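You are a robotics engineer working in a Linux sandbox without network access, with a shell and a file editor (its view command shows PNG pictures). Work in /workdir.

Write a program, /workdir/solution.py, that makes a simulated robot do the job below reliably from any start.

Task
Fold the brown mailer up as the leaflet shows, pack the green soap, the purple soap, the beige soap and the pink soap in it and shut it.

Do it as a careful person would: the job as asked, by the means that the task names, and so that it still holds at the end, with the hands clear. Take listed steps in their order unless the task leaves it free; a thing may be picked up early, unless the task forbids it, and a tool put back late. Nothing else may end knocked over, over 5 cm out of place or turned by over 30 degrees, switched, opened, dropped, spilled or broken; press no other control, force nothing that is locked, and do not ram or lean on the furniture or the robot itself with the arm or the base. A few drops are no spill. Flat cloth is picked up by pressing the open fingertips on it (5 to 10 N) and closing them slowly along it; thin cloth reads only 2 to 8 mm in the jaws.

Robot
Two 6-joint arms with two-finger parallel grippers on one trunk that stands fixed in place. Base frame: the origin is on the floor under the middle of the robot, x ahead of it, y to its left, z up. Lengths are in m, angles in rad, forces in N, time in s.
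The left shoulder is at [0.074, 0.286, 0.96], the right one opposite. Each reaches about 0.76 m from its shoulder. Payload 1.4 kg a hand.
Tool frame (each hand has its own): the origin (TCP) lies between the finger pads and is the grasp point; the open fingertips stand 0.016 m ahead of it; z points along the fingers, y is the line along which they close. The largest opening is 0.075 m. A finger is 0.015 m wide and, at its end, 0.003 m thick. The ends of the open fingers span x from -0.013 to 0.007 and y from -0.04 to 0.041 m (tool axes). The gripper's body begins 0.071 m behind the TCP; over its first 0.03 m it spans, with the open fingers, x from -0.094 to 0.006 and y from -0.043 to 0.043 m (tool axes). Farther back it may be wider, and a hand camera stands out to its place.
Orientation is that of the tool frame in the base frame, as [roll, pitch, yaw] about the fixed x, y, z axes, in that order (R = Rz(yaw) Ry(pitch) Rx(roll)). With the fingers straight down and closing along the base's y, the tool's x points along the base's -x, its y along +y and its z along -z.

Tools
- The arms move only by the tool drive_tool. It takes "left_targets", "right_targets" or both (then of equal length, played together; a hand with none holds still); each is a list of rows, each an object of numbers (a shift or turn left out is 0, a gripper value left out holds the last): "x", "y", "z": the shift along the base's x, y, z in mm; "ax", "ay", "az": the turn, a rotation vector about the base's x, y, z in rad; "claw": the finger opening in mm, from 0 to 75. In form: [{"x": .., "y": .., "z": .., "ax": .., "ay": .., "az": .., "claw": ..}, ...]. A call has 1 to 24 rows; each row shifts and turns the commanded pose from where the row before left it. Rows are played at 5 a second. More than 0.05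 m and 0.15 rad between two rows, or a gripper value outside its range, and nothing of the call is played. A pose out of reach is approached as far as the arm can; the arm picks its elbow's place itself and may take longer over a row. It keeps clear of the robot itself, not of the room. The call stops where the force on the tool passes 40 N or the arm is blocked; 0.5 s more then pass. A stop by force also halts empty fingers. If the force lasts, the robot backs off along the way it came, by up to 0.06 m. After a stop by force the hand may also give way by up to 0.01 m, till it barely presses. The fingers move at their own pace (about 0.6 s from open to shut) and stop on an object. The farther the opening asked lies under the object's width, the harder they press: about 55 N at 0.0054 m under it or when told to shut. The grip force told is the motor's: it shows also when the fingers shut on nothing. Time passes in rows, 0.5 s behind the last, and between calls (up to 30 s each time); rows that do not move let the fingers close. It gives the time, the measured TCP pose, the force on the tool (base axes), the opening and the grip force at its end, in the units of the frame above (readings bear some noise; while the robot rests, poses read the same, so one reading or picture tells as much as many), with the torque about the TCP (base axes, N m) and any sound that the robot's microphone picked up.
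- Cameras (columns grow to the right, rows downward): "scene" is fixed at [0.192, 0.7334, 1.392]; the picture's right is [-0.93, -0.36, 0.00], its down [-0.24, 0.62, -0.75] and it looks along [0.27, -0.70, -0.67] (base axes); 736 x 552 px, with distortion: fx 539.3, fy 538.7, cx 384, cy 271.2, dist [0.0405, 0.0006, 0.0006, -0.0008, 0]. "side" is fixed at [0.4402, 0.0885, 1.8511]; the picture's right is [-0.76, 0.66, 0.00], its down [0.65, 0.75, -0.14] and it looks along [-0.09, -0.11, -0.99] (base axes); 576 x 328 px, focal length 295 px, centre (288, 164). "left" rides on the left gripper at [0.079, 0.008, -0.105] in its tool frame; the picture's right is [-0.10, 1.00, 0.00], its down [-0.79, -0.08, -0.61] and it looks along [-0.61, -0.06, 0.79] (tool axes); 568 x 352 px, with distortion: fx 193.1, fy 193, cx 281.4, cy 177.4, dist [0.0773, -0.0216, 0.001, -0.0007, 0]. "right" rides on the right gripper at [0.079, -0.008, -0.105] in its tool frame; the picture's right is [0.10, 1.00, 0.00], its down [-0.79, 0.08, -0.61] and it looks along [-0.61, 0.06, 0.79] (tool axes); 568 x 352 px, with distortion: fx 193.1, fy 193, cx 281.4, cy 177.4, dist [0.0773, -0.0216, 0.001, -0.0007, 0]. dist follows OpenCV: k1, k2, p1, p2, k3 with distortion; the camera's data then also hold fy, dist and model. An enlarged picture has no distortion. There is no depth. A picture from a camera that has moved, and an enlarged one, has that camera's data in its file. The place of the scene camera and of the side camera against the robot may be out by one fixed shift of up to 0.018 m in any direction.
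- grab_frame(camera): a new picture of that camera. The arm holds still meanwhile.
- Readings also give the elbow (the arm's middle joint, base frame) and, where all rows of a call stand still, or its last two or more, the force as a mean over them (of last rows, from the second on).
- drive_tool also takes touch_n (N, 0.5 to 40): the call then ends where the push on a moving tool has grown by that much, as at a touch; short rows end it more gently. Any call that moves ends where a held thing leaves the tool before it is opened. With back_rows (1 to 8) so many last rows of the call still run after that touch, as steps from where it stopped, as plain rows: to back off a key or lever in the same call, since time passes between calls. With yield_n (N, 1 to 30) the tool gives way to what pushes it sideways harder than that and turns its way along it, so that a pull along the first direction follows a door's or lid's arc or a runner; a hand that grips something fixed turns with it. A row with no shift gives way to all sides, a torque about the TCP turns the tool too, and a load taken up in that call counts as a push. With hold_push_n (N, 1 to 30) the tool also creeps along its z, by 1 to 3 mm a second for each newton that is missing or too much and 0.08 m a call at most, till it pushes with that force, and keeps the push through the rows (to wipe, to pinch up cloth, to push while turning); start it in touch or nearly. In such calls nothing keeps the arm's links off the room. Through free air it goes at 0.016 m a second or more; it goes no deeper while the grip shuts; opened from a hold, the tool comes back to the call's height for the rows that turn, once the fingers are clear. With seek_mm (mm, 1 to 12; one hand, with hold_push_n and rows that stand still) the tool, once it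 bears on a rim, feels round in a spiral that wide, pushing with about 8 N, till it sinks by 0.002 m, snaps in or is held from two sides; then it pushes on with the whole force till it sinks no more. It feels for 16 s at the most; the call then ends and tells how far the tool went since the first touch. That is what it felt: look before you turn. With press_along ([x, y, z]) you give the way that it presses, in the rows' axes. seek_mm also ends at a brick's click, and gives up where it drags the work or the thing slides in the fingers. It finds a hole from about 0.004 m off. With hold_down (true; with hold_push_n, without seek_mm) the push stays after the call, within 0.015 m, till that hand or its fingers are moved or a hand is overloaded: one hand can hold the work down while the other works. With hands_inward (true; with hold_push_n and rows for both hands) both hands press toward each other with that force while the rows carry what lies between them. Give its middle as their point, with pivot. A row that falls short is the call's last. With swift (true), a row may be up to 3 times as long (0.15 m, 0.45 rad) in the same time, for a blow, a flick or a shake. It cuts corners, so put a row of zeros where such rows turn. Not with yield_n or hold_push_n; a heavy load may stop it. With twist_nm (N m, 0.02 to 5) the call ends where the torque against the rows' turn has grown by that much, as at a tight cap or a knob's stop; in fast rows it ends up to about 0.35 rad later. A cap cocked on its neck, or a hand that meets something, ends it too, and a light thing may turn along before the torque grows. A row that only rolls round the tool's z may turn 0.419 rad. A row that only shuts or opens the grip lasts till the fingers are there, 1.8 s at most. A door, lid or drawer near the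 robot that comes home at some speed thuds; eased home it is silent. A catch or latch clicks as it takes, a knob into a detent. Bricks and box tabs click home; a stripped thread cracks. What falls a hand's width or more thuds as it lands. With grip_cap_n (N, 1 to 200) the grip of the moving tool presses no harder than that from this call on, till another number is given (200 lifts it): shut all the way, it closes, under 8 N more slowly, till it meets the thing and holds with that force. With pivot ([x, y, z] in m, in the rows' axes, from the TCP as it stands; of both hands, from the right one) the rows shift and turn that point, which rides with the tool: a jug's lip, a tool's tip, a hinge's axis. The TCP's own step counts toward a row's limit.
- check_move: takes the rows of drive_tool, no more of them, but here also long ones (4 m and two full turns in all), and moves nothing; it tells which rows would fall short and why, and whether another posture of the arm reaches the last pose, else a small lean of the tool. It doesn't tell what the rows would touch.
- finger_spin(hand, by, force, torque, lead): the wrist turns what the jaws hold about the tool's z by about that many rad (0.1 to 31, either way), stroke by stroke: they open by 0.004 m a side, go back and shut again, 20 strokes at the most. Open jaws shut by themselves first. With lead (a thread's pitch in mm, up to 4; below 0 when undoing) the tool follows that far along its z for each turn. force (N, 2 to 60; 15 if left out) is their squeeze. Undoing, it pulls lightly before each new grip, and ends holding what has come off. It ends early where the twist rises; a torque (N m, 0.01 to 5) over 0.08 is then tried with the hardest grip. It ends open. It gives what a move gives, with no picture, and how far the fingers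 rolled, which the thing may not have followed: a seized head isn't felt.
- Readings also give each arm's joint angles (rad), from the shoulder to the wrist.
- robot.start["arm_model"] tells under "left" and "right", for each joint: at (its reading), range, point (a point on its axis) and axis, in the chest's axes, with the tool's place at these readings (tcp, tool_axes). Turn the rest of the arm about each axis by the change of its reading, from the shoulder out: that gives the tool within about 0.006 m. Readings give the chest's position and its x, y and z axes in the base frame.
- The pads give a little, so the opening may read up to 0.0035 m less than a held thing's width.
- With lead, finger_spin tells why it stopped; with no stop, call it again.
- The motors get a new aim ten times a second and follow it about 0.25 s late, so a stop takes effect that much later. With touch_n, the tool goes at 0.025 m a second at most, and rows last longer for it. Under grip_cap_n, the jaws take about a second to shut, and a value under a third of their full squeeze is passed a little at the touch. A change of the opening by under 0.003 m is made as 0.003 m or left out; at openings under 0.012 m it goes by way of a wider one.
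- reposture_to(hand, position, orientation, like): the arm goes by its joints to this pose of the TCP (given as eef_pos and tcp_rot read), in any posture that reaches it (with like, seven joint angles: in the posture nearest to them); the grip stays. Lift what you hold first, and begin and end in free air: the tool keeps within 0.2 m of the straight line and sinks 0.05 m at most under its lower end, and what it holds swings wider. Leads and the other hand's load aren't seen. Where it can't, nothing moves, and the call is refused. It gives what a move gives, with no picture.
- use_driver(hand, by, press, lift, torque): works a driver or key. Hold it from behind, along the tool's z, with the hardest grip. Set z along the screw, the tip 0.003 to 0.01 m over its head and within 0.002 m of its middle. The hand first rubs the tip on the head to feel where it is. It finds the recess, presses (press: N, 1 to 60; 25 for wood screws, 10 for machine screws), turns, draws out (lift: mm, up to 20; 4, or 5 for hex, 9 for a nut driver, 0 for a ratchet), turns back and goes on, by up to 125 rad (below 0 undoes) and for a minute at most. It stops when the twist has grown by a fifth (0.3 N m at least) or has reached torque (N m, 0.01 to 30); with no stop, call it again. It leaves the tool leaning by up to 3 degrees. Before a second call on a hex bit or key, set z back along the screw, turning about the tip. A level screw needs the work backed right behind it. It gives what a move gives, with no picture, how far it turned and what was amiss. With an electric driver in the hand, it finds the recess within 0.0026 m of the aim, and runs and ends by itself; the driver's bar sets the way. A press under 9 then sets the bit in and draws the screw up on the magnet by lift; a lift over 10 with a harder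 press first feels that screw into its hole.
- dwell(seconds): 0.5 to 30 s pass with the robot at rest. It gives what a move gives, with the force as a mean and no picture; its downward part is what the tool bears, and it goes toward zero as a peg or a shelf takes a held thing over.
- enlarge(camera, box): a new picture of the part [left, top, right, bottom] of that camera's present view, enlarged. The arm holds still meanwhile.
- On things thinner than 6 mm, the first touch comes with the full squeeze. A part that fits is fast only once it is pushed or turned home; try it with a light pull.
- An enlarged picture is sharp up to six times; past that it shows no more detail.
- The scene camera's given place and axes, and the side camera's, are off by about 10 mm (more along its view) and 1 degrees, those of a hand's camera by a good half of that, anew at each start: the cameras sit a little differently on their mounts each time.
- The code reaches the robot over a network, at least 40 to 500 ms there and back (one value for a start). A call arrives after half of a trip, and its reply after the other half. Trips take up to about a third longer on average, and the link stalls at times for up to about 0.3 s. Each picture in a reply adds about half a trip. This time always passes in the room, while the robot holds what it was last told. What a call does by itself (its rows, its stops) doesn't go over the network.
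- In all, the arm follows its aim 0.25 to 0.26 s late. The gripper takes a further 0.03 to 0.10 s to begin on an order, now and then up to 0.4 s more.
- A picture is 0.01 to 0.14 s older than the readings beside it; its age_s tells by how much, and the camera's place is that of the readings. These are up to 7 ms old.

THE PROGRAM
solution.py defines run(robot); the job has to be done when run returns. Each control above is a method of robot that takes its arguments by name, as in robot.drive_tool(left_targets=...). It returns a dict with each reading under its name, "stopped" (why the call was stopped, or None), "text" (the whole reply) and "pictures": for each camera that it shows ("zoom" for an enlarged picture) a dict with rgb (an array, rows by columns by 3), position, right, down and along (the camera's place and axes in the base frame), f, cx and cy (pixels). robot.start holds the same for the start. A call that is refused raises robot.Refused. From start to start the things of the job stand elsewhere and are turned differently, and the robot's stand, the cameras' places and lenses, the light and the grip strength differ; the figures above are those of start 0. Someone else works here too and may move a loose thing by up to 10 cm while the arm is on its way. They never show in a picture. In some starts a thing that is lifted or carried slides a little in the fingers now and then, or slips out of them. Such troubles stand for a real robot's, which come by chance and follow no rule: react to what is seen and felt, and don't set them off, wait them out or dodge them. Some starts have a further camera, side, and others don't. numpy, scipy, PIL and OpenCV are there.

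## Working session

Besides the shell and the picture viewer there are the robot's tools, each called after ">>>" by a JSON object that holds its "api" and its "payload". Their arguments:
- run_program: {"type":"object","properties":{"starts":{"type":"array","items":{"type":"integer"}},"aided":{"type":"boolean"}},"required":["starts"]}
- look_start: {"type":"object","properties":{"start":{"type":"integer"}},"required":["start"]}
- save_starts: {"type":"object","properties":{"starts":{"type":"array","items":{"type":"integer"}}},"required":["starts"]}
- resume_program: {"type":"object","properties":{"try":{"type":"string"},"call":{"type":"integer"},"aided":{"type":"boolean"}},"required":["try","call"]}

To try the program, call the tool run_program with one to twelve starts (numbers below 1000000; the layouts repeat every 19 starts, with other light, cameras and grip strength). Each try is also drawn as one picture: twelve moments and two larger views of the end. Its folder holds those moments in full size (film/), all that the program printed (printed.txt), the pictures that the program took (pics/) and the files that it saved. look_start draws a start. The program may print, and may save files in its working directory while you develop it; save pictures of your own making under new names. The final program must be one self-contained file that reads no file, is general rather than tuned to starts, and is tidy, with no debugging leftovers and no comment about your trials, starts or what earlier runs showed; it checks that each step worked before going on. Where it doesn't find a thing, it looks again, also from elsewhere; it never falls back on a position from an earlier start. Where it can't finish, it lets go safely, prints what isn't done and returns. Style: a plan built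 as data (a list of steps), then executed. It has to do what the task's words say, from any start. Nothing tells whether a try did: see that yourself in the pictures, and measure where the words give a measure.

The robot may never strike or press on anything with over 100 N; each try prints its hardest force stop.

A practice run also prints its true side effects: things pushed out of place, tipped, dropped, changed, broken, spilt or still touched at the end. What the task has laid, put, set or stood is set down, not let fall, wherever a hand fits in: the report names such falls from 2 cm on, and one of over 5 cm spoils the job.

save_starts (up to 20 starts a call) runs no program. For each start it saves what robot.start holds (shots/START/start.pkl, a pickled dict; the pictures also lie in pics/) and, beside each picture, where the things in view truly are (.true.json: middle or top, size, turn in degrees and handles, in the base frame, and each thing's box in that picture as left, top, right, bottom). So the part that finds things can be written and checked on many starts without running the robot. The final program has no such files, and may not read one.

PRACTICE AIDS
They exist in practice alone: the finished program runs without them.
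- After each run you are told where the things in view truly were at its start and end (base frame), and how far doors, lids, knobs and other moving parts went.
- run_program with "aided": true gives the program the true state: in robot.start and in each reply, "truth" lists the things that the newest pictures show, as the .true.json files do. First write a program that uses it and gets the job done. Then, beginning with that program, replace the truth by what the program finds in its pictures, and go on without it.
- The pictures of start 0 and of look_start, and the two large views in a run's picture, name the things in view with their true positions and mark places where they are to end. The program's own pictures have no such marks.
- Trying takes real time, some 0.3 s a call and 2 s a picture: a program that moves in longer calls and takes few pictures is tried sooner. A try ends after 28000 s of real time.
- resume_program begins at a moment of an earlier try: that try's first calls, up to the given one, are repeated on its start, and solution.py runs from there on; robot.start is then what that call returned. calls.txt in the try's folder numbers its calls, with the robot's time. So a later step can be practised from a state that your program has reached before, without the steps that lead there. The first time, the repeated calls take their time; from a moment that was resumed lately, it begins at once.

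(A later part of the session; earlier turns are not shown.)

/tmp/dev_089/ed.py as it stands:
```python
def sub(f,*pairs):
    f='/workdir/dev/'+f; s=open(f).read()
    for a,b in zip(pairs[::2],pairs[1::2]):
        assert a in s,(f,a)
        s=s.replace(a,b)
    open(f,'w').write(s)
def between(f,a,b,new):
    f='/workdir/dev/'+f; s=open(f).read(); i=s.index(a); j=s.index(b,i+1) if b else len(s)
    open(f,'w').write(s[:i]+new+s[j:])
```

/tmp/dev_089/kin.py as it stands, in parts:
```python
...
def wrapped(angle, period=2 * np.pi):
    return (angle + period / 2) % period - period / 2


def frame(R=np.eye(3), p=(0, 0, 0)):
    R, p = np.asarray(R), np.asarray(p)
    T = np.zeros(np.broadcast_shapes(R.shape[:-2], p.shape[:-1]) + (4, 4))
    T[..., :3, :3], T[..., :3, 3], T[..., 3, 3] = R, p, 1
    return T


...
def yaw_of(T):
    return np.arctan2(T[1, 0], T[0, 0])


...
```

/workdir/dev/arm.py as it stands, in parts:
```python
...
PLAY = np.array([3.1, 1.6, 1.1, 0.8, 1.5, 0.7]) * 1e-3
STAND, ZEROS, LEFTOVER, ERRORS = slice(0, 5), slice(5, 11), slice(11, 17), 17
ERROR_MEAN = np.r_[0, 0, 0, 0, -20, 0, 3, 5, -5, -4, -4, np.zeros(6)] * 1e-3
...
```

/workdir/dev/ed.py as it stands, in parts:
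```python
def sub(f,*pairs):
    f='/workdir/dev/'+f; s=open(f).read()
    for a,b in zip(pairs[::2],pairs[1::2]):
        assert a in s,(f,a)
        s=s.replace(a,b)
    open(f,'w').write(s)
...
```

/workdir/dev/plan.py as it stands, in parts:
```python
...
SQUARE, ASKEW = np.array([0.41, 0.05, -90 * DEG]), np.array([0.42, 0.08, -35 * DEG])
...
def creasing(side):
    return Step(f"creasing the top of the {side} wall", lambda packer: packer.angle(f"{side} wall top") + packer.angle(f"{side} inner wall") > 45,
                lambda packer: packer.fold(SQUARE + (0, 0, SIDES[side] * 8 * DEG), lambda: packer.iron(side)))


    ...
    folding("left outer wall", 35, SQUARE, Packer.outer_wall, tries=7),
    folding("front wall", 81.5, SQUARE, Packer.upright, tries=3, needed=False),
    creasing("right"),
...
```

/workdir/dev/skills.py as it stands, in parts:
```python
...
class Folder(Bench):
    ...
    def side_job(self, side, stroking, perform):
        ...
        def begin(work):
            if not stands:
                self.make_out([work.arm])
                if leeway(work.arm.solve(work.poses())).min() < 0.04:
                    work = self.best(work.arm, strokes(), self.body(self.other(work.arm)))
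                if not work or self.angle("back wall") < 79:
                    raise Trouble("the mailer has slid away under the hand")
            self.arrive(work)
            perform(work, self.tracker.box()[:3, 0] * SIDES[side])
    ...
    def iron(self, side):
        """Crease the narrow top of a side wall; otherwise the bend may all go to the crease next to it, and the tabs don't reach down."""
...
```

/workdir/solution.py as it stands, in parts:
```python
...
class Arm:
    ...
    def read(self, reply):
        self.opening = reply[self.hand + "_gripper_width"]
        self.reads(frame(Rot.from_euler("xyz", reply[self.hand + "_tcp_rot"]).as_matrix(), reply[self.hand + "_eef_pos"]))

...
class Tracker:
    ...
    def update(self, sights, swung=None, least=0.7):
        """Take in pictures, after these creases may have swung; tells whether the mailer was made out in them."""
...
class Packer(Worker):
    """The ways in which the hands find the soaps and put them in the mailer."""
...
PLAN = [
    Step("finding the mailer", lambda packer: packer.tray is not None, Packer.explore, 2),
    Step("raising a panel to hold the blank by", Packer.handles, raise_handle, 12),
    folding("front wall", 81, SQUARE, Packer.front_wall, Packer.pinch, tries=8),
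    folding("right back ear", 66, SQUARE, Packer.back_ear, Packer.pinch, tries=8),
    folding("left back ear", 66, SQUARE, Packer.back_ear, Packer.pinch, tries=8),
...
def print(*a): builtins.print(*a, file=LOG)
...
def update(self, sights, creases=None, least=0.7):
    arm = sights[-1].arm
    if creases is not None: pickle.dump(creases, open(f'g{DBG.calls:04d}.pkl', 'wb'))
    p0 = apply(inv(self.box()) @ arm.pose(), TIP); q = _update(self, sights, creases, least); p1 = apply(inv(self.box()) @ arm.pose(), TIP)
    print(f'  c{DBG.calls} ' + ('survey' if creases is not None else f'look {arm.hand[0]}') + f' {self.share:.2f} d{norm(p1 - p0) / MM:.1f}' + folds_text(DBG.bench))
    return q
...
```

```bash
cd /workdir; python3 - <<'E'
import sys; sys.path.insert(0,'/workdir/dev')
from ed import *
sub('plan.py','81.5, SQUARE, Packer.upright, tries=3','84.5, SQUARE, Packer.upright, tries=2',
 'lambda: packer.iron(side)))','lambda: packer.iron(side)), 7)')
sub('skills.py','.min() < 0.04:','.min() < 0.025:')
E
cat > dev/final.py <<'E'
import re,ast,sys,collections
mods='kin cam blank body arm track table bench skills place pack plan'.split()
src=''.join(open(f'/workdir/dev/{m}.py').read() for m in mods)
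src=''.join(l for l in src.splitlines(True) if not re.match(r'\s*self\.(probe|note)\(',l))
tree=ast.parse(src)
open('/workdir/solution.py','w').write(src)
used=collections.Counter()
defined=[]
for n in ast.walk(tree):
    if isinstance(n,ast.Name): (defined.append(n.id) if isinstance(n.ctx,ast.Store) else used.update([n.id]))
    elif isinstance(n,ast.Attribute): (defined.append(n.attr) if isinstance(n.ctx,ast.Store) else used.update([n.attr]))
    elif isinstance(n,(ast.FunctionDef,ast.ClassDef)): defined.append(n.name)
    elif isinstance(n,ast.alias): defined.append((n.asname or n.name).split('.')[0])
print('unused',sorted({d for d in defined if not used[d]}))
for f in ast.walk(tree):
    if isinstance(f,ast.FunctionDef):
        st={n.id for n in ast.walk(f) if isinstance(n,ast.Name) and isinstance(n.ctx,ast.Store)}|{a.arg for a in f.args.args}
        ld={n.id for n in ast.walk(f) if isinstance(n,ast.Name) and isinstance(n.ctx,ast.Load)}
        if st-ld-{'_','self'}: print('local',f.name,st-ld-{'_','self'})
print(len(src.splitlines()),'lines; longest',max(map(len,src.splitlines())))
E
python3 dev/final.py; cat dev/kin.py dev/cam.py dev/blank.py
```

```text
unused ['STAND', '_', 'data', 'run', 'wrapped', 'yaw_of']
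2387 lines; longest 157
import contextlib
import functools
import itertools
import re
from typing import Callable, NamedTuple

import cv2
import numpy as np
from scipy import ndimage
from scipy.optimize import least_squares
from scipy.sparse.csgraph import dijkstra
from scipy.spatial import ConvexHull, cKDTree
from scipy.spatial.transform import Rotation as Rot

MM, DEG = 0.001, np.pi / 180
TABLE = 0.74
HANDS = ("left", "right")
OTHER = {"left": "right", "right": "left"}
EX, EY, EZ = np.eye(3)
NOTHING = np.array([[0, 0, -9.0]])


class Trouble(Exception):
    """A step can't be done as things stand."""


class OutOfReach(Trouble):
    """There is no place at which the hands could do a job."""


# ---------------------------------------------------------------- geometry

def rot(vector):
    return Rot.from_rotvec(vector).as_matrix()


def rotvec(matrix):
    return Rot.from_matrix(matrix).as_rotvec()


def norm(v):
    return np.linalg.norm(v, axis=-1)


def unit(v):
    v = np.asarray(v, float)
    return v / np.maximum(norm(v), 1e-12)[..., None]


def wrapped(angle, period=2 * np.pi):
    return (angle + period / 2) % period - period / 2


def frame(R=np.eye(3), p=(0, 0, 0)):
    R, p = np.asarray(R), np.asarray(p)
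    T = np.zeros(np.broadcast_shapes(R.shape[:-2], p.shape[:-1]) + (4, 4))
    T[..., :3, :3], T[..., :3, 3], T[..., 3, 3] = R, p, 1
    return T


def turned(R, v):
    return (R @ np.asarray(v, float)[..., None])[..., 0]


def inv(T):
    back = np.swapaxes(T[..., :3, :3], -1, -2)
    return frame(back, -turned(back, T[..., :3, 3]))


def apply(T, points):
    """The points (one, or rows of them) moved by each of the motions T."""
    points = np.asarray(points, T.dtype)
    shift = T[..., :3, 3] if points.ndim == 1 else T[..., None, :3, 3]
    return points @ np.swapaxes(T[..., :3, :3], -1, -2) + shift


def about(point, axis, angle):
    """The motion that turns by angle about the line through point along axis."""
    R = rot(np.asarray(axis, float) * angle)
    return frame(R, point - R @ point)


def backed(poses, distance):
    return shifted(poses, -distance * poses[..., :3, 2])


def shifted(T, d):
    return frame(T[..., :3, :3], T[..., :3, 3] + d)


def blend(A, B, t):
    return frame(rot(t * rotvec(B[:3, :3] @ A[:3, :3].T)) @ A[:3, :3], A[:3, 3] + t * (B[:3, 3] - A[:3, 3]))


def axes(z, x):
    """Tool axes with the fingers along z and the camera side as near to x as can be."""
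    z = unit(z)
    x = unit(np.asarray(x, float) - np.dot(x, z) * z)
    return np.column_stack([x, np.cross(z, x), z])


def on_table(x, y, yaw, z=TABLE + MM):
    return frame(rot(EZ * yaw), (x, y, z))


def yaw_of(T):
    return np.arctan2(T[1, 0], T[0, 0])


# ---------------------------------------------------------------- the arms

SHOULDER = {"left": np.array([0.06, 0.3, 0.96]), "right": np.array([0.06, -0.3, 0.96])}
UPPER, FORE, FORE_BEND = 0.264, np.hypot(0.245, 0.06), np.arctan2(0.06, 0.245)
LIMITS = np.array([[-2.58, 2.58], [-1.536, 2.059], [0.035, 3.054], [-1.536, 1.536], [-1.536, 1.536], [-2.059, 2.059]])
TIP = np.array([0, 0, 0.016])


def joints(hand, T):
    """Joint angles (elbow up) for tool poses T; out of reach, the elbow is straight."""
    x, z = T[..., :3, 0], T[..., :3, 2]
    w = T[..., :3, 3] - 0.044 * x - 0.1663 * z - SHOULDER[hand]
    q1 = np.arctan2(w[..., 1], w[..., 0])
    c, s = np.cos(q1), np.sin(q1)
    zr, zt = z[..., 0] * c + z[..., 1] * s, z[..., 1] * c - z[..., 0] * s
    xr, xt = x[..., 0] * c + x[..., 1] * s, x[..., 1] * c - x[..., 0] * s
    pitch, q5 = np.arctan2(-zr, -z[..., 2]), np.arcsin(np.clip(zt, -1, 1))
    r = np.hypot(w[..., 0], w[..., 1]) + 0.074 * np.sin(pitch) - 0.02
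    h = w[..., 2] + 0.074 * np.cos(pitch)
    bend = np.arccos(np.clip((r * r + h * h - UPPER ** 2 - FORE ** 2) / (2 * UPPER * FORE), -1, 1))
    q2 = np.arctan2(r, h) - np.arctan2(FORE * np.sin(bend), UPPER + FORE * np.cos(bend))
    q3 = bend + FORE_BEND
    q6 = np.arctan2(xt / np.maximum(np.cos(q5), 1e-9), x[..., 2] * np.sin(pitch) - xr * np.cos(pitch))
    return np.stack([q1, q2, q3, pitch + np.pi - q2 - q3, q5, q6], -1)


def leeway(q):
    """The least angle by which a joint stays off its stop, or the elbow off being stretched."""
    return np.minimum(np.minimum(q - LIMITS[:, 0], LIMITS[:, 1] - q).min(-1), 0.5 * (q[..., 2] - FORE_BEND - 0.25))


def chain(hand, q):
    """Tool poses for joint angles q, with a point on each joint's axis and those axes."""
    a1, a2, a3, a4, a5, a6 = np.moveaxis(np.asarray(q)[..., None], -2, 0)
    out, side = np.cos(a1) * EX + np.sin(a1) * EY, np.cos(a1) * EY - np.sin(a1) * EX

    def way(angle):
        return np.sin(angle) * out + np.cos(angle) * EZ
    p1 = SHOULDER[hand] + 0 * out
    p2 = p1 + 0.02 * out
    p3 = p2 + UPPER * way(a2)
    p4 = p3 + FORE * way(a2 + a3 - FORE_BEND)
    down, ahead = way(a2 + a3 + a4), way(a2 + a3 + a4 - np.pi / 2)
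    p5 = p4 + 0.074 * down
    z, y = np.cos(a5) * down + np.sin(a5) * side, np.cos(a5) * side - np.sin(a5) * down
    x, y = np.sin(a6) * y - np.cos(a6) * ahead, np.cos(a6) * y + np.sin(a6) * ahead
    T = frame(np.stack([x, y, z], -1), p5 + 0.044 * x + 0.1663 * z)
    return T, np.stack([p1, p2, p3, p4, p5, p5], -2), np.stack([EZ + 0 * out, side, side, side, ahead, z], -2)


def torques(hand, q, force):
    """The joint torques with which the fingertips push with this force."""
    T, points, ways = chain(hand, q)
    return turned(np.cross(ways, apply(T, TIP)[..., None, :] - points), force)


def weight(hand, q):
    """The torques that the arm's own weight puts on its joints."""
    T, p, ways = chain(hand, q)
    parts = [((p[1] + p[2]) / 2, 1.4, 2), ((p[2] + p[3]) / 2, 1.0, 3), (p[3], 0.4, 3), (p[4], 0.35, 4),
             (apply(T, [-0.035, 0, -0.1]), 0.8, 6)]
    return sum((np.cross(at - p, -9.81 * mass * EZ) * ways).sum(1) * (np.arange(6) < borne_by) for at, mass, borne_by in parts)


# ---------------------------------------------------------------- pictures

class View:
    """A picture with its lens and the pose (camera to base) that came with it."""

    def __init__(self, picture):
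        self.rgb = np.asarray(picture["rgb"])[..., :3].astype(np.float32)
        self.size = np.array(self.rgb.shape[1::-1])
        self.focal = np.array([picture["f"], picture.get("fy", picture["f"])])
        self.centre = np.array([picture["cx"], picture["cy"]])
        self.dist = np.asarray(picture.get("dist", np.zeros(5)), float)
        turn = Rot.from_matrix(np.column_stack([picture[k] for k in ("right", "down", "along")])).as_matrix()
        self.pose = frame(turn, picture["position"])

    def pixels(self, p):
        """Pixels of points given in the camera's axes; those that it can't see land far outside."""
        k1, k2, p1, p2, k3 = self.dist
        depth = np.maximum(p[..., 2], 1e-4)
        x, y = p[..., 0] / depth, p[..., 1] / depth
        r2 = np.minimum(x * x + y * y, 3.2)
        gain = 1 + r2 * (k1 + r2 * (k2 + r2 * k3))
        u = x * gain + 2 * p1 * x * y + p2 * (r2 + 2 * x * x)
        v = y * gain + 2 * p2 * x * y + p1 * (r2 + 2 * y * y)
        return np.clip(np.stack([u, v], -1), -20, 20) * self.focal + self.centre

    def project(self, points, pose):
        return self.pixels(apply(inv(pose), points))

    def on_level(self, uv, z, pose):
        """Where the rays through these pixels meet the level plane at height z."""
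        K = np.array([[self.focal[0], 0, self.centre[0]], [0, self.focal[1], self.centre[1]], [0, 0, 1]])
        xy = cv2.undistortPoints(np.asarray(uv, float).reshape(-1, 1, 2), K, self.dist)[:, 0]
        ways = np.column_stack([xy, np.ones(len(xy))]) @ pose[:3, :3].T
        return pose[:3, 3] + ways * ((z - pose[2, 3]) / np.minimum(ways[:, 2:], -1e-6))

    def holds(self, uv, border=2):
        return np.all((uv >= border) & (uv <= self.size - 1 - border), -1)


def sample(image, uv):
    uv = np.atleast_2d(uv).astype(np.float32)
    grid = uv if uv.ndim == 3 else uv[None]
    out = cv2.remap(image, grid[..., 0], grid[..., 1], cv2.INTER_LINEAR, borderMode=cv2.BORDER_REPLICATE)
    return out if uv.ndim == 3 else out[0]


def nudge(T, d):
    """T shifted by d[:3] and turned by d[3:] in its own axes."""
    return T @ frame(rot(d[3:6]), d[:3])


def peak(score, steps):
    """For each row of score, the place of its highest value between the steps, and that value."""
    i = np.clip(score.argmax(1), 1, score.shape[1] - 2)
    a, b, c = (np.take_along_axis(score, (i + k)[:, None], 1)[:, 0] for k in (-1, 0, 1))
    part = np.clip(0.5 * (a - c) / np.minimum(a - 2 * b + c, -1e-9), -1, 1)
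    return steps[i] + part * (steps[1] - steps[0]), b



# ---------------------------------------------------------------- the mailer

HALF_CARD = 1 * MM
SIDES = {"right": 1, "left": -1}
ENDS = {"back": 1, "front": -1}
SLOT = [(79.1, 17.8), (83.3, 17.8), (83.3, 41.5), (79.1, 41.5)]


def mirrored(half):
    """A panel's outline from its half at x > 0."""
    return half + [(-x, y) for x, y in half[::-1]]


def cut_panels():
    """The flat blank in mm, x to its right, y to its lid: name -> (parent, crease point, outward way, outline).
    The base has a crease against the table, about which it rises when the lid outweighs it."""
    arc = np.linspace(0, np.pi / 2, 6)
    notch = [(11 * np.cos(a), -108.3 + 11 * np.sin(a)) for a in arc[:-1]]
    corner = [(49.8 + 23 * np.cos(a), 241.6 + 23 * np.sin(a)) for a in arc]
    panels = {
        "base": (None, (0, 56.2), (0, -1), mirrored([(87.1, -56.2), (87.1, 56.2)])),
        "front wall": ("base", (0, -56.2), (0, -1), mirrored([(84, -56.2), (84, -108.3)] + notch)),
        "back wall": ("base", (0, 56.2), (0, 1), mirrored([(84, 56.2), (84, 108.3)])),
        "lid": ("back wall", (0, 108.3), (0, 1), mirrored([(76.8, 108.3), (76.8, 217.6)])),
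        "tuck flap": ("lid", (0, 217.6), (0, 1), mirrored([(72.8, 217.6)] + corner)),
    }
    ear = [(84, 58.8), (132, 58.8), (136, 62.8), (136, 90.8), (112, 104.8), (84, 106.3)]
    wing = [(76.8, 110.8), (84, 112.3), (91, 115.7), (98, 122.1), (105.8, 131.5), (113.7, 144.4), (120.7, 157.3),
            (120.7, 196.8), (76.8, 212.1)]
    inner = [(145.5, 53.6), (195.3, 50.5), (195.3, 40.5), (197.7, 38.5), (197.7, 21), (195.3, 19)]
    for side, s in SIDES.items():
        def add(name, parent, half, both=False, end=1):
            points = half + [(x, -y) for x, y in half[::-1]] if both else half
            panels[f"{side} {name}"] = (parent, (s * half[0][0], 0), (s, 0), [(s * x, end * y) for x, y in points])
        for end, e in ENDS.items():
            add(f"{end} ear", f"{end} wall", ear, end=e)
        add("outer wall", "base", [(87.1, 57), (139.5, 57)], True)
        add("wall top", f"{side} outer wall", [(139.5, 54), (145.5, 53.6)], True)
        add("inner wall", f"{side} wall top", inner, True)
        add("wing", "lid", wing)
    return panels


class Blank:
    """The blank's shape: its panels and creases, with points on the panels' rims and faces."""

    def __init__(self):
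        panels = cut_panels()
        self.names = list(panels)
        self.index = {name: i for i, name in enumerate(self.names)}
        self.parent = [self.index.get(p[0], -2) for p in panels.values()]
        self.crease = np.array([[*p[1], 0] for p in panels.values()]) * MM
        self.outward = np.array([[*p[2], 0] for p in panels.values()], float)
        self.axis = np.cross(self.outward, EZ)
        self.carries = np.eye(len(panels), dtype=bool)
        for i, parent in list(enumerate(self.parent))[1:]:
            self.carries[:, i] |= self.carries[:, parent]
        self.outline = [np.array([[x, y, 0] for x, y in p[3]]) * MM for p in panels.values()]
        slots = [np.array([[s * x, e * y, 0] for x, y in SLOT]) * MM for s in (1, -1) for e in (1, -1)]
        self.map = np.full((1200, 1200), -1, np.int16)
        rim = []
        for i, outline in list(enumerate(self.outline)) + [(-1, slot) for slot in slots]:
            cv2.fillPoly(self.map, [np.round((outline[:, :2] * 2000 + 600) * 16).astype(np.int32)], i, shift=4)
            after = np.roll(outline, -1, 0)
            turn = np.sign(np.cross(outline, after)[:, 2].sum() * (i + 0.5))
            for a, b in zip(outline, after):
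                count = int(norm(b - a) / (4 * MM) + 0.3)
                rim += [(a + (k + 0.5) / count * (b - a), np.cross(unit(b - a), EZ) * turn, max(i, 0)) for k in range(count)]
        self.points, self.normals, self.owner = map(np.array, zip(*rim))
        self.beyond = self.panel_at(self.points + self.normals * 0.9 * MM)
        self.at_root = self.beyond == np.take(self.parent, self.owner)
        self.hinged = np.bincount(self.owner, self.at_root) * 4 * MM
        rims = [np.vstack([np.linspace(a, b, 1 + int(norm(b - a) / 0.02), endpoint=False) for a, b in zip(outline, np.roll(outline, -1, 0))])
                for outline in self.outline]
        self.rim, self.rim_ends = np.vstack(rims), np.cumsum([len(rim) for rim in rims])[:-1]
        self.rim_owner = np.repeat(np.arange(len(rims)), [len(rim) for rim in rims])
        grid = np.stack(np.meshgrid(np.arange(-200, 201, 8), np.arange(-108, 270, 8), [0]), -1).reshape(-1, 3) * MM
        self.face = grid[self.panel_at(grid) >= 0]
        self.skin = np.vstack([self.points, self.face])
        self.skin_owner = np.r_[self.owner, self.panel_at(self.face)]

    def panel_at(self, flat):
        cell = np.clip(np.round(flat[..., :2] * 2000 + 600), 0, 1199).astype(int)
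        return self.map[cell[..., 1], cell[..., 0]]

    def frames(self, pose, angles):
        """For each panel, the motion from the flat drawing to its place."""
        R = rot(self.axis * angles[:, None])
        out = frame(R, self.crease - turned(R, self.crease))
        out[0] = pose @ out[0]
        for i in range(1, len(out)):
            out[i] = out[self.parent[i]] @ out[i]
        return out

    def hinges(self, frames):
        """A point on each crease, and each crease's direction."""
        return turned(frames[:, :3, :3], self.crease) + frames[:, :3, 3], turned(frames[:, :3, :3], self.axis)

    def cloud(self, frames):
        T = frames[self.skin_owner]
        return turned(T[:, :3, :3], self.skin) + T[:, :3, 3]


BLANK = Blank()
BASE, FRONT, BACK, LID, FLAP = range(5)
LEAST_TILT = 10 * DEG
```

```bash
cd /workdir; python3 - <<'E'
import sys; sys.path.insert(0,'/workdir/dev')
from ed import *
between('kin.py','def wrapped(','def frame(','')
between('kin.py','def yaw_of(','# ---------------------------------------------------------------- the arms','')
sub('arm.py','STAND, ZEROS, LEFTOVER, ERRORS = slice(0, 5), slice(5, 11), slice(11, 17), 17',
 '# An arm\'s errors: five of where it stands, six of its joints\' zeros, and six that are left over at the hand.\nZEROS, LEFTOVER, ERRORS = slice(5, 11), slice(11, 17), 17')
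s=open('dev/kin.py').read()
open('dev/kin.py','w').write('''"""Folds a mailer up from its flat blank, packs four soaps in it and shuts it.

PLAN, at the end, lists the steps. Each one is tried until the hands' cameras show it done. A model of the blank is fitted
to their pictures, together with the errors of the soft arms; hands, postures and ways are chosen by that model.
"""

'''+s)
s=open('dev/cam.py').read().rstrip('\n')+'\n'; open('dev/cam.py','w').write(s)
E
python3 dev/final.py; python3 -c "
import importlib.util,time
t=time.time(); sp=importlib.util.spec_from_file_location('s','/workdir/solution.py'); m=importlib.util.module_from_spec(sp); sp.loader.exec_module(m); print(len(m.PLAN),time.time()-t)"; grep -n "probe\|\.note(\|DBG\|open(" solution.py; tail -32 solution.py; cp solution.py /tmp/final_a.py
```

```text
unused ['_', 'data', 'run']
2386 lines; longest 157
24 0.48177242279052734
    rolling("left"),
    *map(packing, SOAP_TINTS),
    folding("right wing", 78, SQUARE, Packer.wing),
    folding("left wing", 78, SQUARE, Packer.wing),
    folding("tuck flap", 55, SQUARE, Packer.flap),
    folding("lid", 38, ASKEW, Packer.lid),
    folding("lid", 85, ASKEW, Packer.tuck),
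]


def carry_out(packer, step):
    """Try the step till it is seen to be done; after trouble, let go and look afresh."""
    packer.tried = {hand: [] for hand in HANDS}
    for _ in range(step.tries):
        try:
            packer.recover()
            if step.done(packer):
                return True
            step.act(packer)
        except (Trouble, packer.robot.Refused) as trouble:
            print(f"{step.what}: {trouble}")
            packer.shaken = True
    return not step.needed or not packer.shaken and step.done(packer)


def run(robot):
    packer = Packer(robot)
    undone = list(PLAN)
    while undone and carry_out(packer, undone[0]):
        del undone[0]
    packer.retire()
    print("Not done: " + ", ".join(dict.fromkeys(step.what for step in undone)) if undone else "The mailer is packed and shut.")
```

>>> {"api": "run_program", "payload": {"starts": [127,120,121,129,117,128,132,131,114,115,116,118], "aided": false}}

```text
start 127: the program ran to its end; ended at 2602 s after 1319 calls; force stops 0; side effects: none; picture: runs/091_start127/film.png
truly, at the start (base frame, m): brown mailer middle [0.482, 0.268, 0.741], turned -96.0 degrees; green soap middle [0.527, -0.05, 0.754], turned -55.0 degrees; brown mailer inside top [0.486, 0.268, 0.742], turned -96.0 degrees; purple soap middle [0.577, -0.11, 0.754], turned -52.0 degrees; beige soap middle [0.583, -0.004, 0.754], turned -49.0 degrees; pink soap middle [0.633, -0.064, 0.754], turned -46.0 degrees; brown mailer right front ear middle [0.39, 0.169, 0.741], turned to -0.0 degrees (shut 90.0, open 0.0); brown mailer front wall middle [0.401, 0.277, 0.741], turned to 0.0 degrees (shut 90.0, open 0.0); brown mailer right outer wall middle [0.47, 0.156, 0.741], turned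 to -0.0 degrees (shut 90.0, open 0.0); brown mailer right wall top middle [0.467, 0.127, 0.741], turned to 0.0 degrees (shut 90.0, open 0.0); brown mailer right inner wall middle [0.463, 0.098, 0.741], turned to 0.0 degrees (shut 90.0, open 0.0); brown mailer left front ear middle [0.414, 0.385, 0.741], turned to -0.0 degrees (shut 90.0, open 0.0); brown mailer right back ear middle [0.551, 0.151, 0.741], turned to 0.0 degrees (shut 90.0, open 0.0); brown mailer back wall middle [0.565, 0.259, 0.741], turned to -0.0 degrees (shut 90.0, open 0.0); brown mailer left outer wall middle [0.495, 0.381, 0.741], turned to -0.0 degrees (shut 90.0, open 0.0); brown mailer left wall top middle [0.498, 0.41, 0.741], turned to 0.0 degrees (shut 90.0, open 0.0)
truly, at the end (base frame, m): brown mailer middle [0.478, 0.116, 0.741], turned -63.0 degrees; green soap middle [0.485, 0.157, 0.752], turned -58.0 degrees; brown mailer inside top [0.481, 0.117, 0.742], turned -63.0 degrees; purple soap middle [0.511, 0.098, 0.752], turned -61.0 degrees; beige soap middle [0.44, 0.133, 0.752], turned -63.0 degrees; pink soap middle [0.47, 0.076, 0.752], turned -62.0 degrees; brown mailer left wall top middle [0.439, 0.191, 0.794], turned to 84.1 degrees (shut 90.0, open 0.0); brown mailer left outer wall middle [0.438, 0.193, 0.768], turned to 89.5 degrees (shut 90.0, open 0.0); brown mailer left back ear middle [0.467, 0.205, 0.766], turned to 89.5 degrees (shut 90.0, open 0.0); brown mailer left inner wall middle [0.44, 0.188, 0.769], turned to 95.1 degrees (shut 90.0, open 0.0); brown mailer left lid wing middle [0.442, 0.184, 0.772], turned to 88.8 degrees (shut 90.0, open 0.0); brown mailer left front ear middle [0.411, 0.176, 0.766], turned to 89.5 degrees (shut 90.0, open 0.0); brown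 mailer lid middle [0.478, 0.116, 0.792], turned to 91.5 degrees (shut 90.0, open 0.0); brown mailer back wall middle [0.527, 0.141, 0.768], turned to 90.8 degrees (shut 90.0, open 0.0); brown mailer tuck flap middle [0.43, 0.091, 0.766], turned to 88.0 degrees (shut 90.0, open 0.0); brown mailer front wall middle [0.427, 0.09, 0.767], turned to 89.4 degrees (shut 90.0, open 0.0)
truly, parts that move: brown mailer right front ear turns from 90 (shut) to 0 (open) degrees: -0 at the start, -26.3 to 147.7 on the way, 89.5 at the end; brown mailer front wall turns from 90 (shut) to 0 (open) degrees: 0 at the start, 0 to 146.8 on the way, 89.4 at the end; brown mailer right outer wall turns from 90 (shut) to 0 (open) degrees: -0 at the start, -0 to 90.6 on the way, 89.5 at the end; brown mailer right wall top turns from 90 (shut) to 0 (open) degrees: 0 at the start, 0 to 101.3 on the way, 86.2 at the end; brown mailer right inner wall turns from 90 (shut) to 0 (open) degrees: 0 at the start, 0 to 108.7 on the way, 93 at the end; brown mailer left front ear turns from 90 (shut) to 0 (open) degrees: -0 at the start, -26 to 149.3 on the way, 89.5 at the end; brown mailer right back ear turns from 90 (shut) to 0 (open) degrees: 0 at the start, 0 to 147.4 on the way, 89.5 at the end; brown mailer back wall turns from 90 (shut) to 0 (open) degrees: -0 at the start, -0.1 to 91.2 on the way, 90.8 at the end
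The mailer is packed and shut.

start 120: the program ran to its end; ended at 2474 s after 1085 calls; force stops 2, the hardest at 45 N; side effects: none; picture: runs/091_start120/film.png
truly, at the start (base frame, m): brown mailer middle [0.479, 0.381, 0.741], turned -87.0 degrees; green soap middle [0.525, -0.14, 0.754], turned 38.0 degrees; brown mailer inside top [0.483, 0.381, 0.743], turned -87.0 degrees; purple soap middle [0.582, -0.087, 0.754], turned 41.0 degrees; beige soap middle [0.476, -0.087, 0.754], turned 44.0 degrees; pink soap middle [0.533, -0.034, 0.754], turned 47.0 degrees; brown mailer right front ear middle [0.403, 0.268, 0.741], turned to -0.0 degrees (shut 90.0, open 0.0); brown mailer front wall middle [0.397, 0.377, 0.741], turned to 0.0 degrees (shut 90.0, open 0.0); brown mailer right outer wall middle [0.484, 0.267, 0.741], turned to -0.0 degrees (shut 90.0, open 0.0); brown mailer right wall top middle [0.485, 0.238, 0.741], turned to 0.0 degrees (shut 90.0, open 0.0); brown mailer right inner wall middle [0.486, 0.21, 0.741], turned to 0.0 degrees (shut 90.0, open 0.0); brown mailer left front ear middle [0.393, 0.486, 0.741], turned to -0.0 degrees (shut 90.0, open 0.0); brown mailer right back ear middle [0.565, 0.275, 0.741], turned to -0.0 degrees (shut 90.0, open 0.0); brown mailer back wall middle [0.561, 0.384, 0.741], turned to -0.0 degrees (shut 90.0, open 0.0); brown mailer left outer wall middle [0.474, 0.494, 0.741], turned to -0.0 degrees (shut 90.0, open 0.0); brown mailer left wall top middle [0.472, 0.523, 0.741], turned to 0.0 degrees (shut 90.0, open 0.0)
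truly, at the end (base frame, m): brown mailer middle [0.479, 0.124, 0.741], turned -65.0 degrees; green soap middle [0.495, 0.166, 0.752], turned 115.0 degrees; brown mailer inside top [0.483, 0.126, 0.742], turned -65.0 degrees; purple soap middle [0.514, 0.106, 0.752], turned 114.0 degrees; beige soap middle [0.445, 0.144, 0.752], turned 114.0 degrees; pink soap middle [0.533, -0.034, 0.754], turned 47.0 degrees; brown mailer left lid wing middle [0.492, 0.236, 0.85], turned to 0.1 degrees (shut 90.0, open 0.0); brown mailer left wall top middle [0.444, 0.201, 0.794], turned to 83.8 degrees (shut 90.0, open 0.0); brown mailer left outer wall middle [0.443, 0.203, 0.768], turned to 89.5 degrees (shut 90.0, open 0.0); brown mailer left back ear middle [0.473, 0.214, 0.766], turned to 89.5 degrees (shut 90.0, open 0.0); brown mailer left inner wall middle [0.446, 0.198, 0.769], turned to 95.4 degrees (shut 90.0, open 0.0); brown mailer left front ear middle [0.415, 0.188, 0.766], turned to 89.5 degrees (shut 90.0, open 0.0); brown mailer tuck flap middle [0.533, 0.148, 0.926], turned to -0.2 degrees (shut 90.0, open 0.0); brown mailer lid middle [0.532, 0.148, 0.849], turned to -0.3 degrees (shut 90.0, open 0.0); brown mailer back wall middle [0.531, 0.147, 0.768], turned to 89.5 degrees (shut 90.0, open 0.0); brown mailer front wall middle [0.428, 0.101, 0.767], turned to 89.3 degrees (shut 90.0, open 0.0)
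truly, parts that move: brown mailer right front ear turns from 90 (shut) to 0 (open) degrees: -0 at the start, -12.1 to 150 on the way, 89.5 at the end; brown mailer front wall turns from 90 (shut) to 0 (open) degrees: 0 at the start, 0 to 141.7 on the way, 89.3 at the end; brown mailer right outer wall turns from 90 (shut) to 0 (open) degrees: -0 at the start, -0 to 92.5 on the way, 89.5 at the end; brown mailer right wall top turns from 90 (shut) to 0 (open) degrees: 0 at the start, -0.1 to 100.5 on the way, 89.4 at the end; brown mailer right inner wall turns from 90 (shut) to 0 (open) degrees: 0 at the start, -0.1 to 107.9 on the way, 90.5 at the end; brown mailer left front ear turns from 90 (shut) to 0 (open) degrees: -0 at the start, -11.8 to 149.9 on the way, 89.5 at the end; brown mailer right back ear turns from 90 (shut) to 0 (open) degrees: -0 at the start, -0 to 146.1 on the way, 89.5 at the end; brown mailer back wall turns from 90 (shut) to 0 (open) degrees: -0 at the start, -0.1 to 90.6 on the way, 89.5 at the end
raising a panel to hold the blank by: stopped in row 3 (right hand): the force on the tool passed its limit at 40 N (the readings are from after the stop); the commanded pose is now the measured one
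raising a panel to hold the blank by: stopped in row 3 (right hand): the force on the tool passed its limit at 45 N (the readings are from after the stop); the commanded pose is now the measured one
packing the beige soap: the beige soap isn't where it was
packing the beige soap: the beige soap is nowhere to be seen
packing the beige soap: the beige soap isn't where it was
packing the beige soap: the beige soap is nowhere to be seen
packing the beige soap: the beige soap isn't where it was
Not done: packing the beige soap, packing the pink soap, folding the right wing, folding the left wing, folding the tuck flap, folding the lid

start 121: the program ran to its end; ended at 2467 s after 1050 calls; force stops 0; side effects: none; picture: runs/091_start121/film.png
truly, at the start (base frame, m): brown mailer middle [0.286, 0.258, 0.741], turned -103.0 degrees; green soap middle [0.457, -0.007, 0.754], turned 168.0 degrees; brown mailer inside top [0.289, 0.257, 0.742], turned -103.0 degrees; purple soap middle [0.38, 0.003, 0.754], turned 171.0 degrees; beige soap middle [0.448, -0.079, 0.754], turned 174.0 degrees; pink soap middle [0.371, -0.069, 0.754], turned 177.0 degrees; green soap tray middle [0.414, -0.038, 0.745], turned 173.0 degrees; brown mailer back wall middle [0.366, 0.24, 0.741], turned to -0.0 degrees (shut 90.0, open 0.0); brown mailer right inner wall middle [0.247, 0.091, 0.741], turned to 0.0 degrees (shut 90.0, open 0.0); brown mailer front wall middle [0.205, 0.277, 0.741], turned to 0.0 degrees (shut 90.0, open 0.0); brown mailer right outer wall middle [0.26, 0.147, 0.741], turned to -0.0 degrees (shut 90.0, open 0.0); brown mailer left outer wall middle [0.311, 0.369, 0.741], turned to -0.0 degrees (shut 90.0, open 0.0); brown mailer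 right wall top middle [0.254, 0.119, 0.741], turned to 0.0 degrees (shut 90.0, open 0.0); brown mailer right back ear middle [0.34, 0.134, 0.741], turned to 0.0 degrees (shut 90.0, open 0.0); brown mailer left back ear middle [0.389, 0.346, 0.741], turned to 0.0 degrees (shut 90.0, open 0.0); brown mailer right front ear middle [0.182, 0.17, 0.741], turned to -0.0 degrees (shut 90.0, open 0.0)
truly, at the end (base frame, m): brown mailer middle [0.413, 0.174, 0.741], turned -29.0 degrees; green soap middle [0.395, 0.214, 0.752], turned 150.0 degrees; purple soap middle [0.45, 0.179, 0.752], turned 152.0 degrees; beige soap middle [0.372, 0.173, 0.752], turned 151.0 degrees; pink soap middle [0.425, 0.137, 0.752], turned -29.0 degrees; brown mailer left back ear middle [0.354, 0.242, 0.766], turned to 89.5 degrees (shut 90.0, open 0.0); brown mailer left wall top middle [0.339, 0.215, 0.794], turned to 85.7 degrees (shut 90.0, open 0.0); brown mailer left outer wall middle [0.337, 0.217, 0.768], turned to 89.5 degrees (shut 90.0, open 0.0); brown mailer left lid wing middle [0.345, 0.212, 0.772], turned to 88.8 degrees (shut 90.0, open 0.0); brown mailer left inner wall middle [0.342, 0.214, 0.768], turned to 93.5 degrees (shut 90.0, open 0.0); brown mailer back wall middle [0.44, 0.223, 0.768], turned to 90.8 degrees (shut 90.0, open 0.0); brown mailer left front ear middle [0.324, 0.187, 0.766], turned to 89.5 degrees (shut 90.0, open 0.0); brown mailer lid middle [0.413, 0.175, 0.792], turned to 91.5 degrees (shut 90.0, open 0.0); brown mailer tuck flap middle [0.387, 0.127, 0.766], turned to 88.0 degrees (shut 90.0, open 0.0); brown mailer front wall middle [0.385, 0.125, 0.767], turned to 89.5 degrees (shut 90.0, open 0.0); pink face cloth middle [0.56, 0.744, 0.758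], its own corners [[0.535, 0.76, 0.743], [0.434, 0.736, 0.745], [0.474, 0.719, 0.763], [0.63, 0.666, 0.743]], 36% lying open
truly, parts that move: brown mailer back wall turns from 90 (shut) to 0 (open) degrees: -0 at the start, -0 to 92 on the way, 90.8 at the end; brown mailer right inner wall turns from 90 (shut) to 0 (open) degrees: 0 at the start, 0 to 99.5 on the way, 93.3 at the end; brown mailer front wall turns from 90 (shut) to 0 (open) degrees: 0 at the start, 0 to 139 on the way, 89.5 at the end; brown mailer right outer wall turns from 90 (shut) to 0 (open) degrees: -0 at the start, -0 to 90.7 on the way, 89.5 at the end; brown mailer left outer wall turns from 90 (shut) to 0 (open) degrees: -0 at the start, -0 to 91.5 on the way, 89.5 at the end; brown mailer right wall top turns from 90 (shut) to 0 (open) degrees: 0 at the start, 0 to 97.3 on the way, 85.9 at the end; brown mailer right back ear turns from 90 (shut) to 0 (open) degrees: 0 at the start, 0 to 139.9 on the way, 89.5 at the end; brown mailer left back ear turns from 90 (shut) to 0 (open) degrees: 0 at the start, 0 to 142.1 on the way, 89.5 at the end
The mailer is packed and shut.

start 129: the program ran to its end; ended at 1993 s after 1050 calls; force stops 0; side effects: none; picture: runs/091_start129/film.png
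truly, at the start (base frame, m): brown mailer middle [0.487, 0.257, 0.741], turned -115.0 degrees; green soap middle [0.554, -0.214, 0.754], turned 86.0 degrees; brown mailer inside top [0.491, 0.255, 0.742], turned -115.0 degrees; purple soap middle [0.552, -0.136, 0.754], turned 89.0 degrees; beige soap middle [0.482, -0.215, 0.754], turned 92.0 degrees; pink soap middle [0.48, -0.137, 0.754], turned 95.0 degrees; brown mailer right front ear middle [0.368, 0.192, 0.741], turned to -0.0 degrees (shut 90.0, open 0.0); brown mailer right outer wall middle [0.44, 0.154, 0.741], turned to -0.0 degrees (shut 90.0, open 0.0); brown mailer right wall top middle [0.428, 0.127, 0.741], turned to 0.0 degrees (shut 90.0, open 0.0); brown mailer right inner wall middle [0.416, 0.101, 0.741], turned to 0.0 degrees (shut 90.0, open 0.0); brown mailer front wall middle [0.413, 0.291, 0.741], turned to 0.0 degrees (shut 90.0, open 0.0); brown mailer right back ear middle [0.516, 0.124, 0.741], turned to 0.0 degrees (shut 90.0, open 0.0); brown mailer back wall middle [0.563, 0.223, 0.741], turned to -0.0 degrees (shut 90.0, open 0.0); brown mailer left front ear middle [0.459, 0.39, 0.741], turned to -0.0 degrees (shut 90.0, open 0.0); brown mailer left outer wall middle [0.535, 0.36, 0.741], turned to -0.0 degrees (shut 90.0, open 0.0); brown mailer right lid wing middle [0.598, 0.101, 0.741], turned to 0.0 degrees (shut 90.0, open 0.0)
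truly, at the end (base frame, m): brown mailer middle [0.469, 0.071, 0.741], turned -38.0 degrees; green soap middle [0.459, 0.107, 0.752], turned 147.0 degrees; brown mailer inside top [0.472, 0.075, 0.742], turned -38.0 degrees; purple soap middle [0.507, 0.065, 0.752], turned 140.0 degrees; beige soap middle [0.431, 0.073, 0.752], turned 144.0 degrees; pink soap middle [0.479, 0.03, 0.752], turned 143.0 degrees; brown mailer left back ear middle [0.422, 0.148, 0.766], turned to 89.5 degrees (shut 90.0, open 0.0); brown mailer left wall top middle [0.403, 0.123, 0.794], turned to 83.2 degrees (shut 90.0, open 0.0); brown mailer left outer wall middle [0.4, 0.125, 0.768], turned to 89.5 degrees (shut 90.0, open 0.0); green soap tray middle [0.517, -0.175, 0.745], turned 91.0 degrees; brown mailer left inner wall middle [0.405, 0.121, 0.769], turned to 96.5 degrees (shut 90.0, open 0.0); brown mailer left lid wing middle [0.408, 0.119, 0.772], turned to 88.2 degrees (shut 90.0, open 0.0); brown mailer left front ear middle [0.383, 0.098, 0.766], turned to 89.5 degrees (shut 90.0, open 0.0); brown mailer back wall middle [0.504, 0.116, 0.768], turned to 90.8 degrees (shut 90.0, open 0.0)
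truly, parts that move: brown mailer right front ear turns from 90 (shut) to 0 (open) degrees: -0 at the start, -32.7 to 143.5 on the way, 89.5 at the end; brown mailer right outer wall turns from 90 (shut) to 0 (open) degrees: -0 at the start, -0 to 90.8 on the way, 89.5 at the end; brown mailer right wall top turns from 90 (shut) to 0 (open) degrees: 0 at the start, 0 to 101.4 on the way, 84 at the end; brown mailer right inner wall turns from 90 (shut) to 0 (open) degrees: 0 at the start, 0 to 107.9 on the way, 95.2 at the end; brown mailer front wall turns from 90 (shut) to 0 (open) degrees: 0 at the start, 0 to 149.1 on the way, 89.4 at the end; brown mailer right back ear turns from 90 (shut) to 0 (open) degrees: 0 at the start, 0 to 147.3 on the way, 89.5 at the end; brown mailer back wall turns from 90 (shut) to 0 (open) degrees: -0 at the start, -0.2 to 91.2 on the way, 90.8 at the end; brown mailer left front ear turns from 90 (shut) to 0 (open) degrees: -0 at the start, -32.2 to 144.8 on the way, 89.5 at the end
packing the beige soap: the beige soap isn't where it was
The mailer is packed and shut.

start 117: the program ran to its end; ended at 2450 s after 1188 calls; force stops 1, the hardest at 40 N; side effects: none; picture: runs/091_start117/film.png
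truly, at the start (base frame, m): brown mailer middle [0.464, 0.264, 0.741], turned -112.0 degrees; green soap middle [0.506, -0.086, 0.754], turned 122.0 degrees; brown mailer inside top [0.468, 0.262, 0.742], turned -112.0 degrees; purple soap middle [0.46, -0.022, 0.754], turned 125.0 degrees; beige soap middle [0.448, -0.128, 0.754], turned 128.0 degrees; pink soap middle [0.402, -0.065, 0.754], turned 131.0 degrees; brown mailer right front ear middle [0.349, 0.192, 0.741], turned to -0.0 degrees (shut 90.0, open 0.0); brown mailer front wall middle [0.388, 0.294, 0.741], turned to 0.0 degrees (shut 90.0, open 0.0); brown mailer right outer wall middle [0.422, 0.158, 0.741], turned to -0.0 degrees (shut 90.0, open 0.0); brown mailer right wall top middle [0.412, 0.131, 0.741], turned to 0.0 degrees (shut 90.0, open 0.0); brown mailer right inner wall middle [0.401, 0.104, 0.741], turned to 0.0 degrees (shut 90.0, open 0.0); brown mailer right back ear middle [0.499, 0.133, 0.741], turned to 0.0 degrees (shut 90.0, open 0.0); brown mailer left front ear middle [0.429, 0.394, 0.741], turned to -0.0 degrees (shut 90.0, open 0.0); brown mailer back wall middle [0.541, 0.233, 0.741], turned to -0.0 degrees (shut 90.0, open 0.0); brown mailer left outer wall middle [0.506, 0.369, 0.741], turned to -0.0 degrees (shut 90.0, open 0.0); brown mailer left wall top middle [0.516, 0.396, 0.741], turned to 0.0 degrees (shut 90.0, open 0.0)
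truly, at the end (base frame, m): brown mailer middle [0.448, 0.185, 0.741], turned -50.0 degrees; green soap middle [0.45, 0.229, 0.752], turned 133.0 degrees; purple soap middle [0.486, 0.175, 0.752], turned 129.0 degrees; beige soap middle [0.409, 0.198, 0.752], turned 129.0 degrees; pink soap middle [0.448, 0.145, 0.752], turned 130.0 degrees; brown mailer left wall top middle [0.394, 0.249, 0.794], turned to 84.1 degrees (shut 90.0, open 0.0); brown mailer left back ear middle [0.418, 0.269, 0.766], turned to 89.5 degrees (shut 90.0, open 0.0); brown mailer left outer wall middle [0.392, 0.251, 0.768], turned to 89.5 degrees (shut 90.0, open 0.0); brown mailer left inner wall middle [0.396, 0.247, 0.769], turned to 95.1 degrees (shut 90.0, open 0.0); brown mailer left lid wing middle [0.398, 0.244, 0.772], turned to 88.8 degrees (shut 90.0, open 0.0); brown mailer left front ear middle [0.369, 0.229, 0.766], turned to 89.5 degrees (shut 90.0, open 0.0); brown mailer lid middle [0.449, 0.185, 0.792], turned to 91.5 degrees (shut 90.0, open 0.0); brown mailer back wall middle [0.491, 0.221, 0.768], turned to 90.8 degrees (shut 90.0, open 0.0); brown mailer tuck flap middle [0.407, 0.15, 0.766], turned to 88.0 degrees (shut 90.0, open 0.0); brown mailer front wall middle [0.405, 0.148, 0.767], turned to 89.4 degrees (shut 90.0, open 0.0); brown mailer right wall top middle [0.503, 0.121, 0.794], turned to 83.9 degrees (shut 90.0, open 0.0)
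truly, parts that move: brown mailer right front ear turns from 90 (shut) to 0 (open) degrees: -0 at the start, -25.8 to 141.8 on the way, 89.5 at the end; brown mailer front wall turns from 90 (shut) to 0 (open) degrees: 0 at the start, 0 to 146.6 on the way, 89.4 at the end; brown mailer right outer wall turns from 90 (shut) to 0 (open) degrees: -0 at the start, -0 to 90.5 on the way, 89.5 at the end; brown mailer right wall top turns from 90 (shut) to 0 (open) degrees: 0 at the start, 0 to 100.2 on the way, 83.9 at the end; brown mailer right inner wall turns from 90 (shut) to 0 (open) degrees: 0 at the start, 0 to 108.8 on the way, 95.3 at the end; brown mailer right back ear turns from 90 (shut) to 0 (open) degrees: 0 at the start, 0 to 154.3 on the way, 89.5 at the end; brown mailer left front ear turns from 90 (shut) to 0 (open) degrees: -0 at the start, -25.5 to 148 on the way, 89.5 at the end; brown mailer back wall turns from 90 (shut) to 0 (open) degrees: -0 at the start, -0.1 to 91.2 on the way, 90.8 at the end
folding the left outer wall: stopped in row 8 (right hand): the force on the tool passed its limit at 40 N (the readings are from after the stop); the commanded pose is now the measured one
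The mailer is packed and shut.

start 128: the program ran to its end; ended at 1870 s after 982 calls; force stops 0; side effects: none; picture: runs/091_start128/film.png
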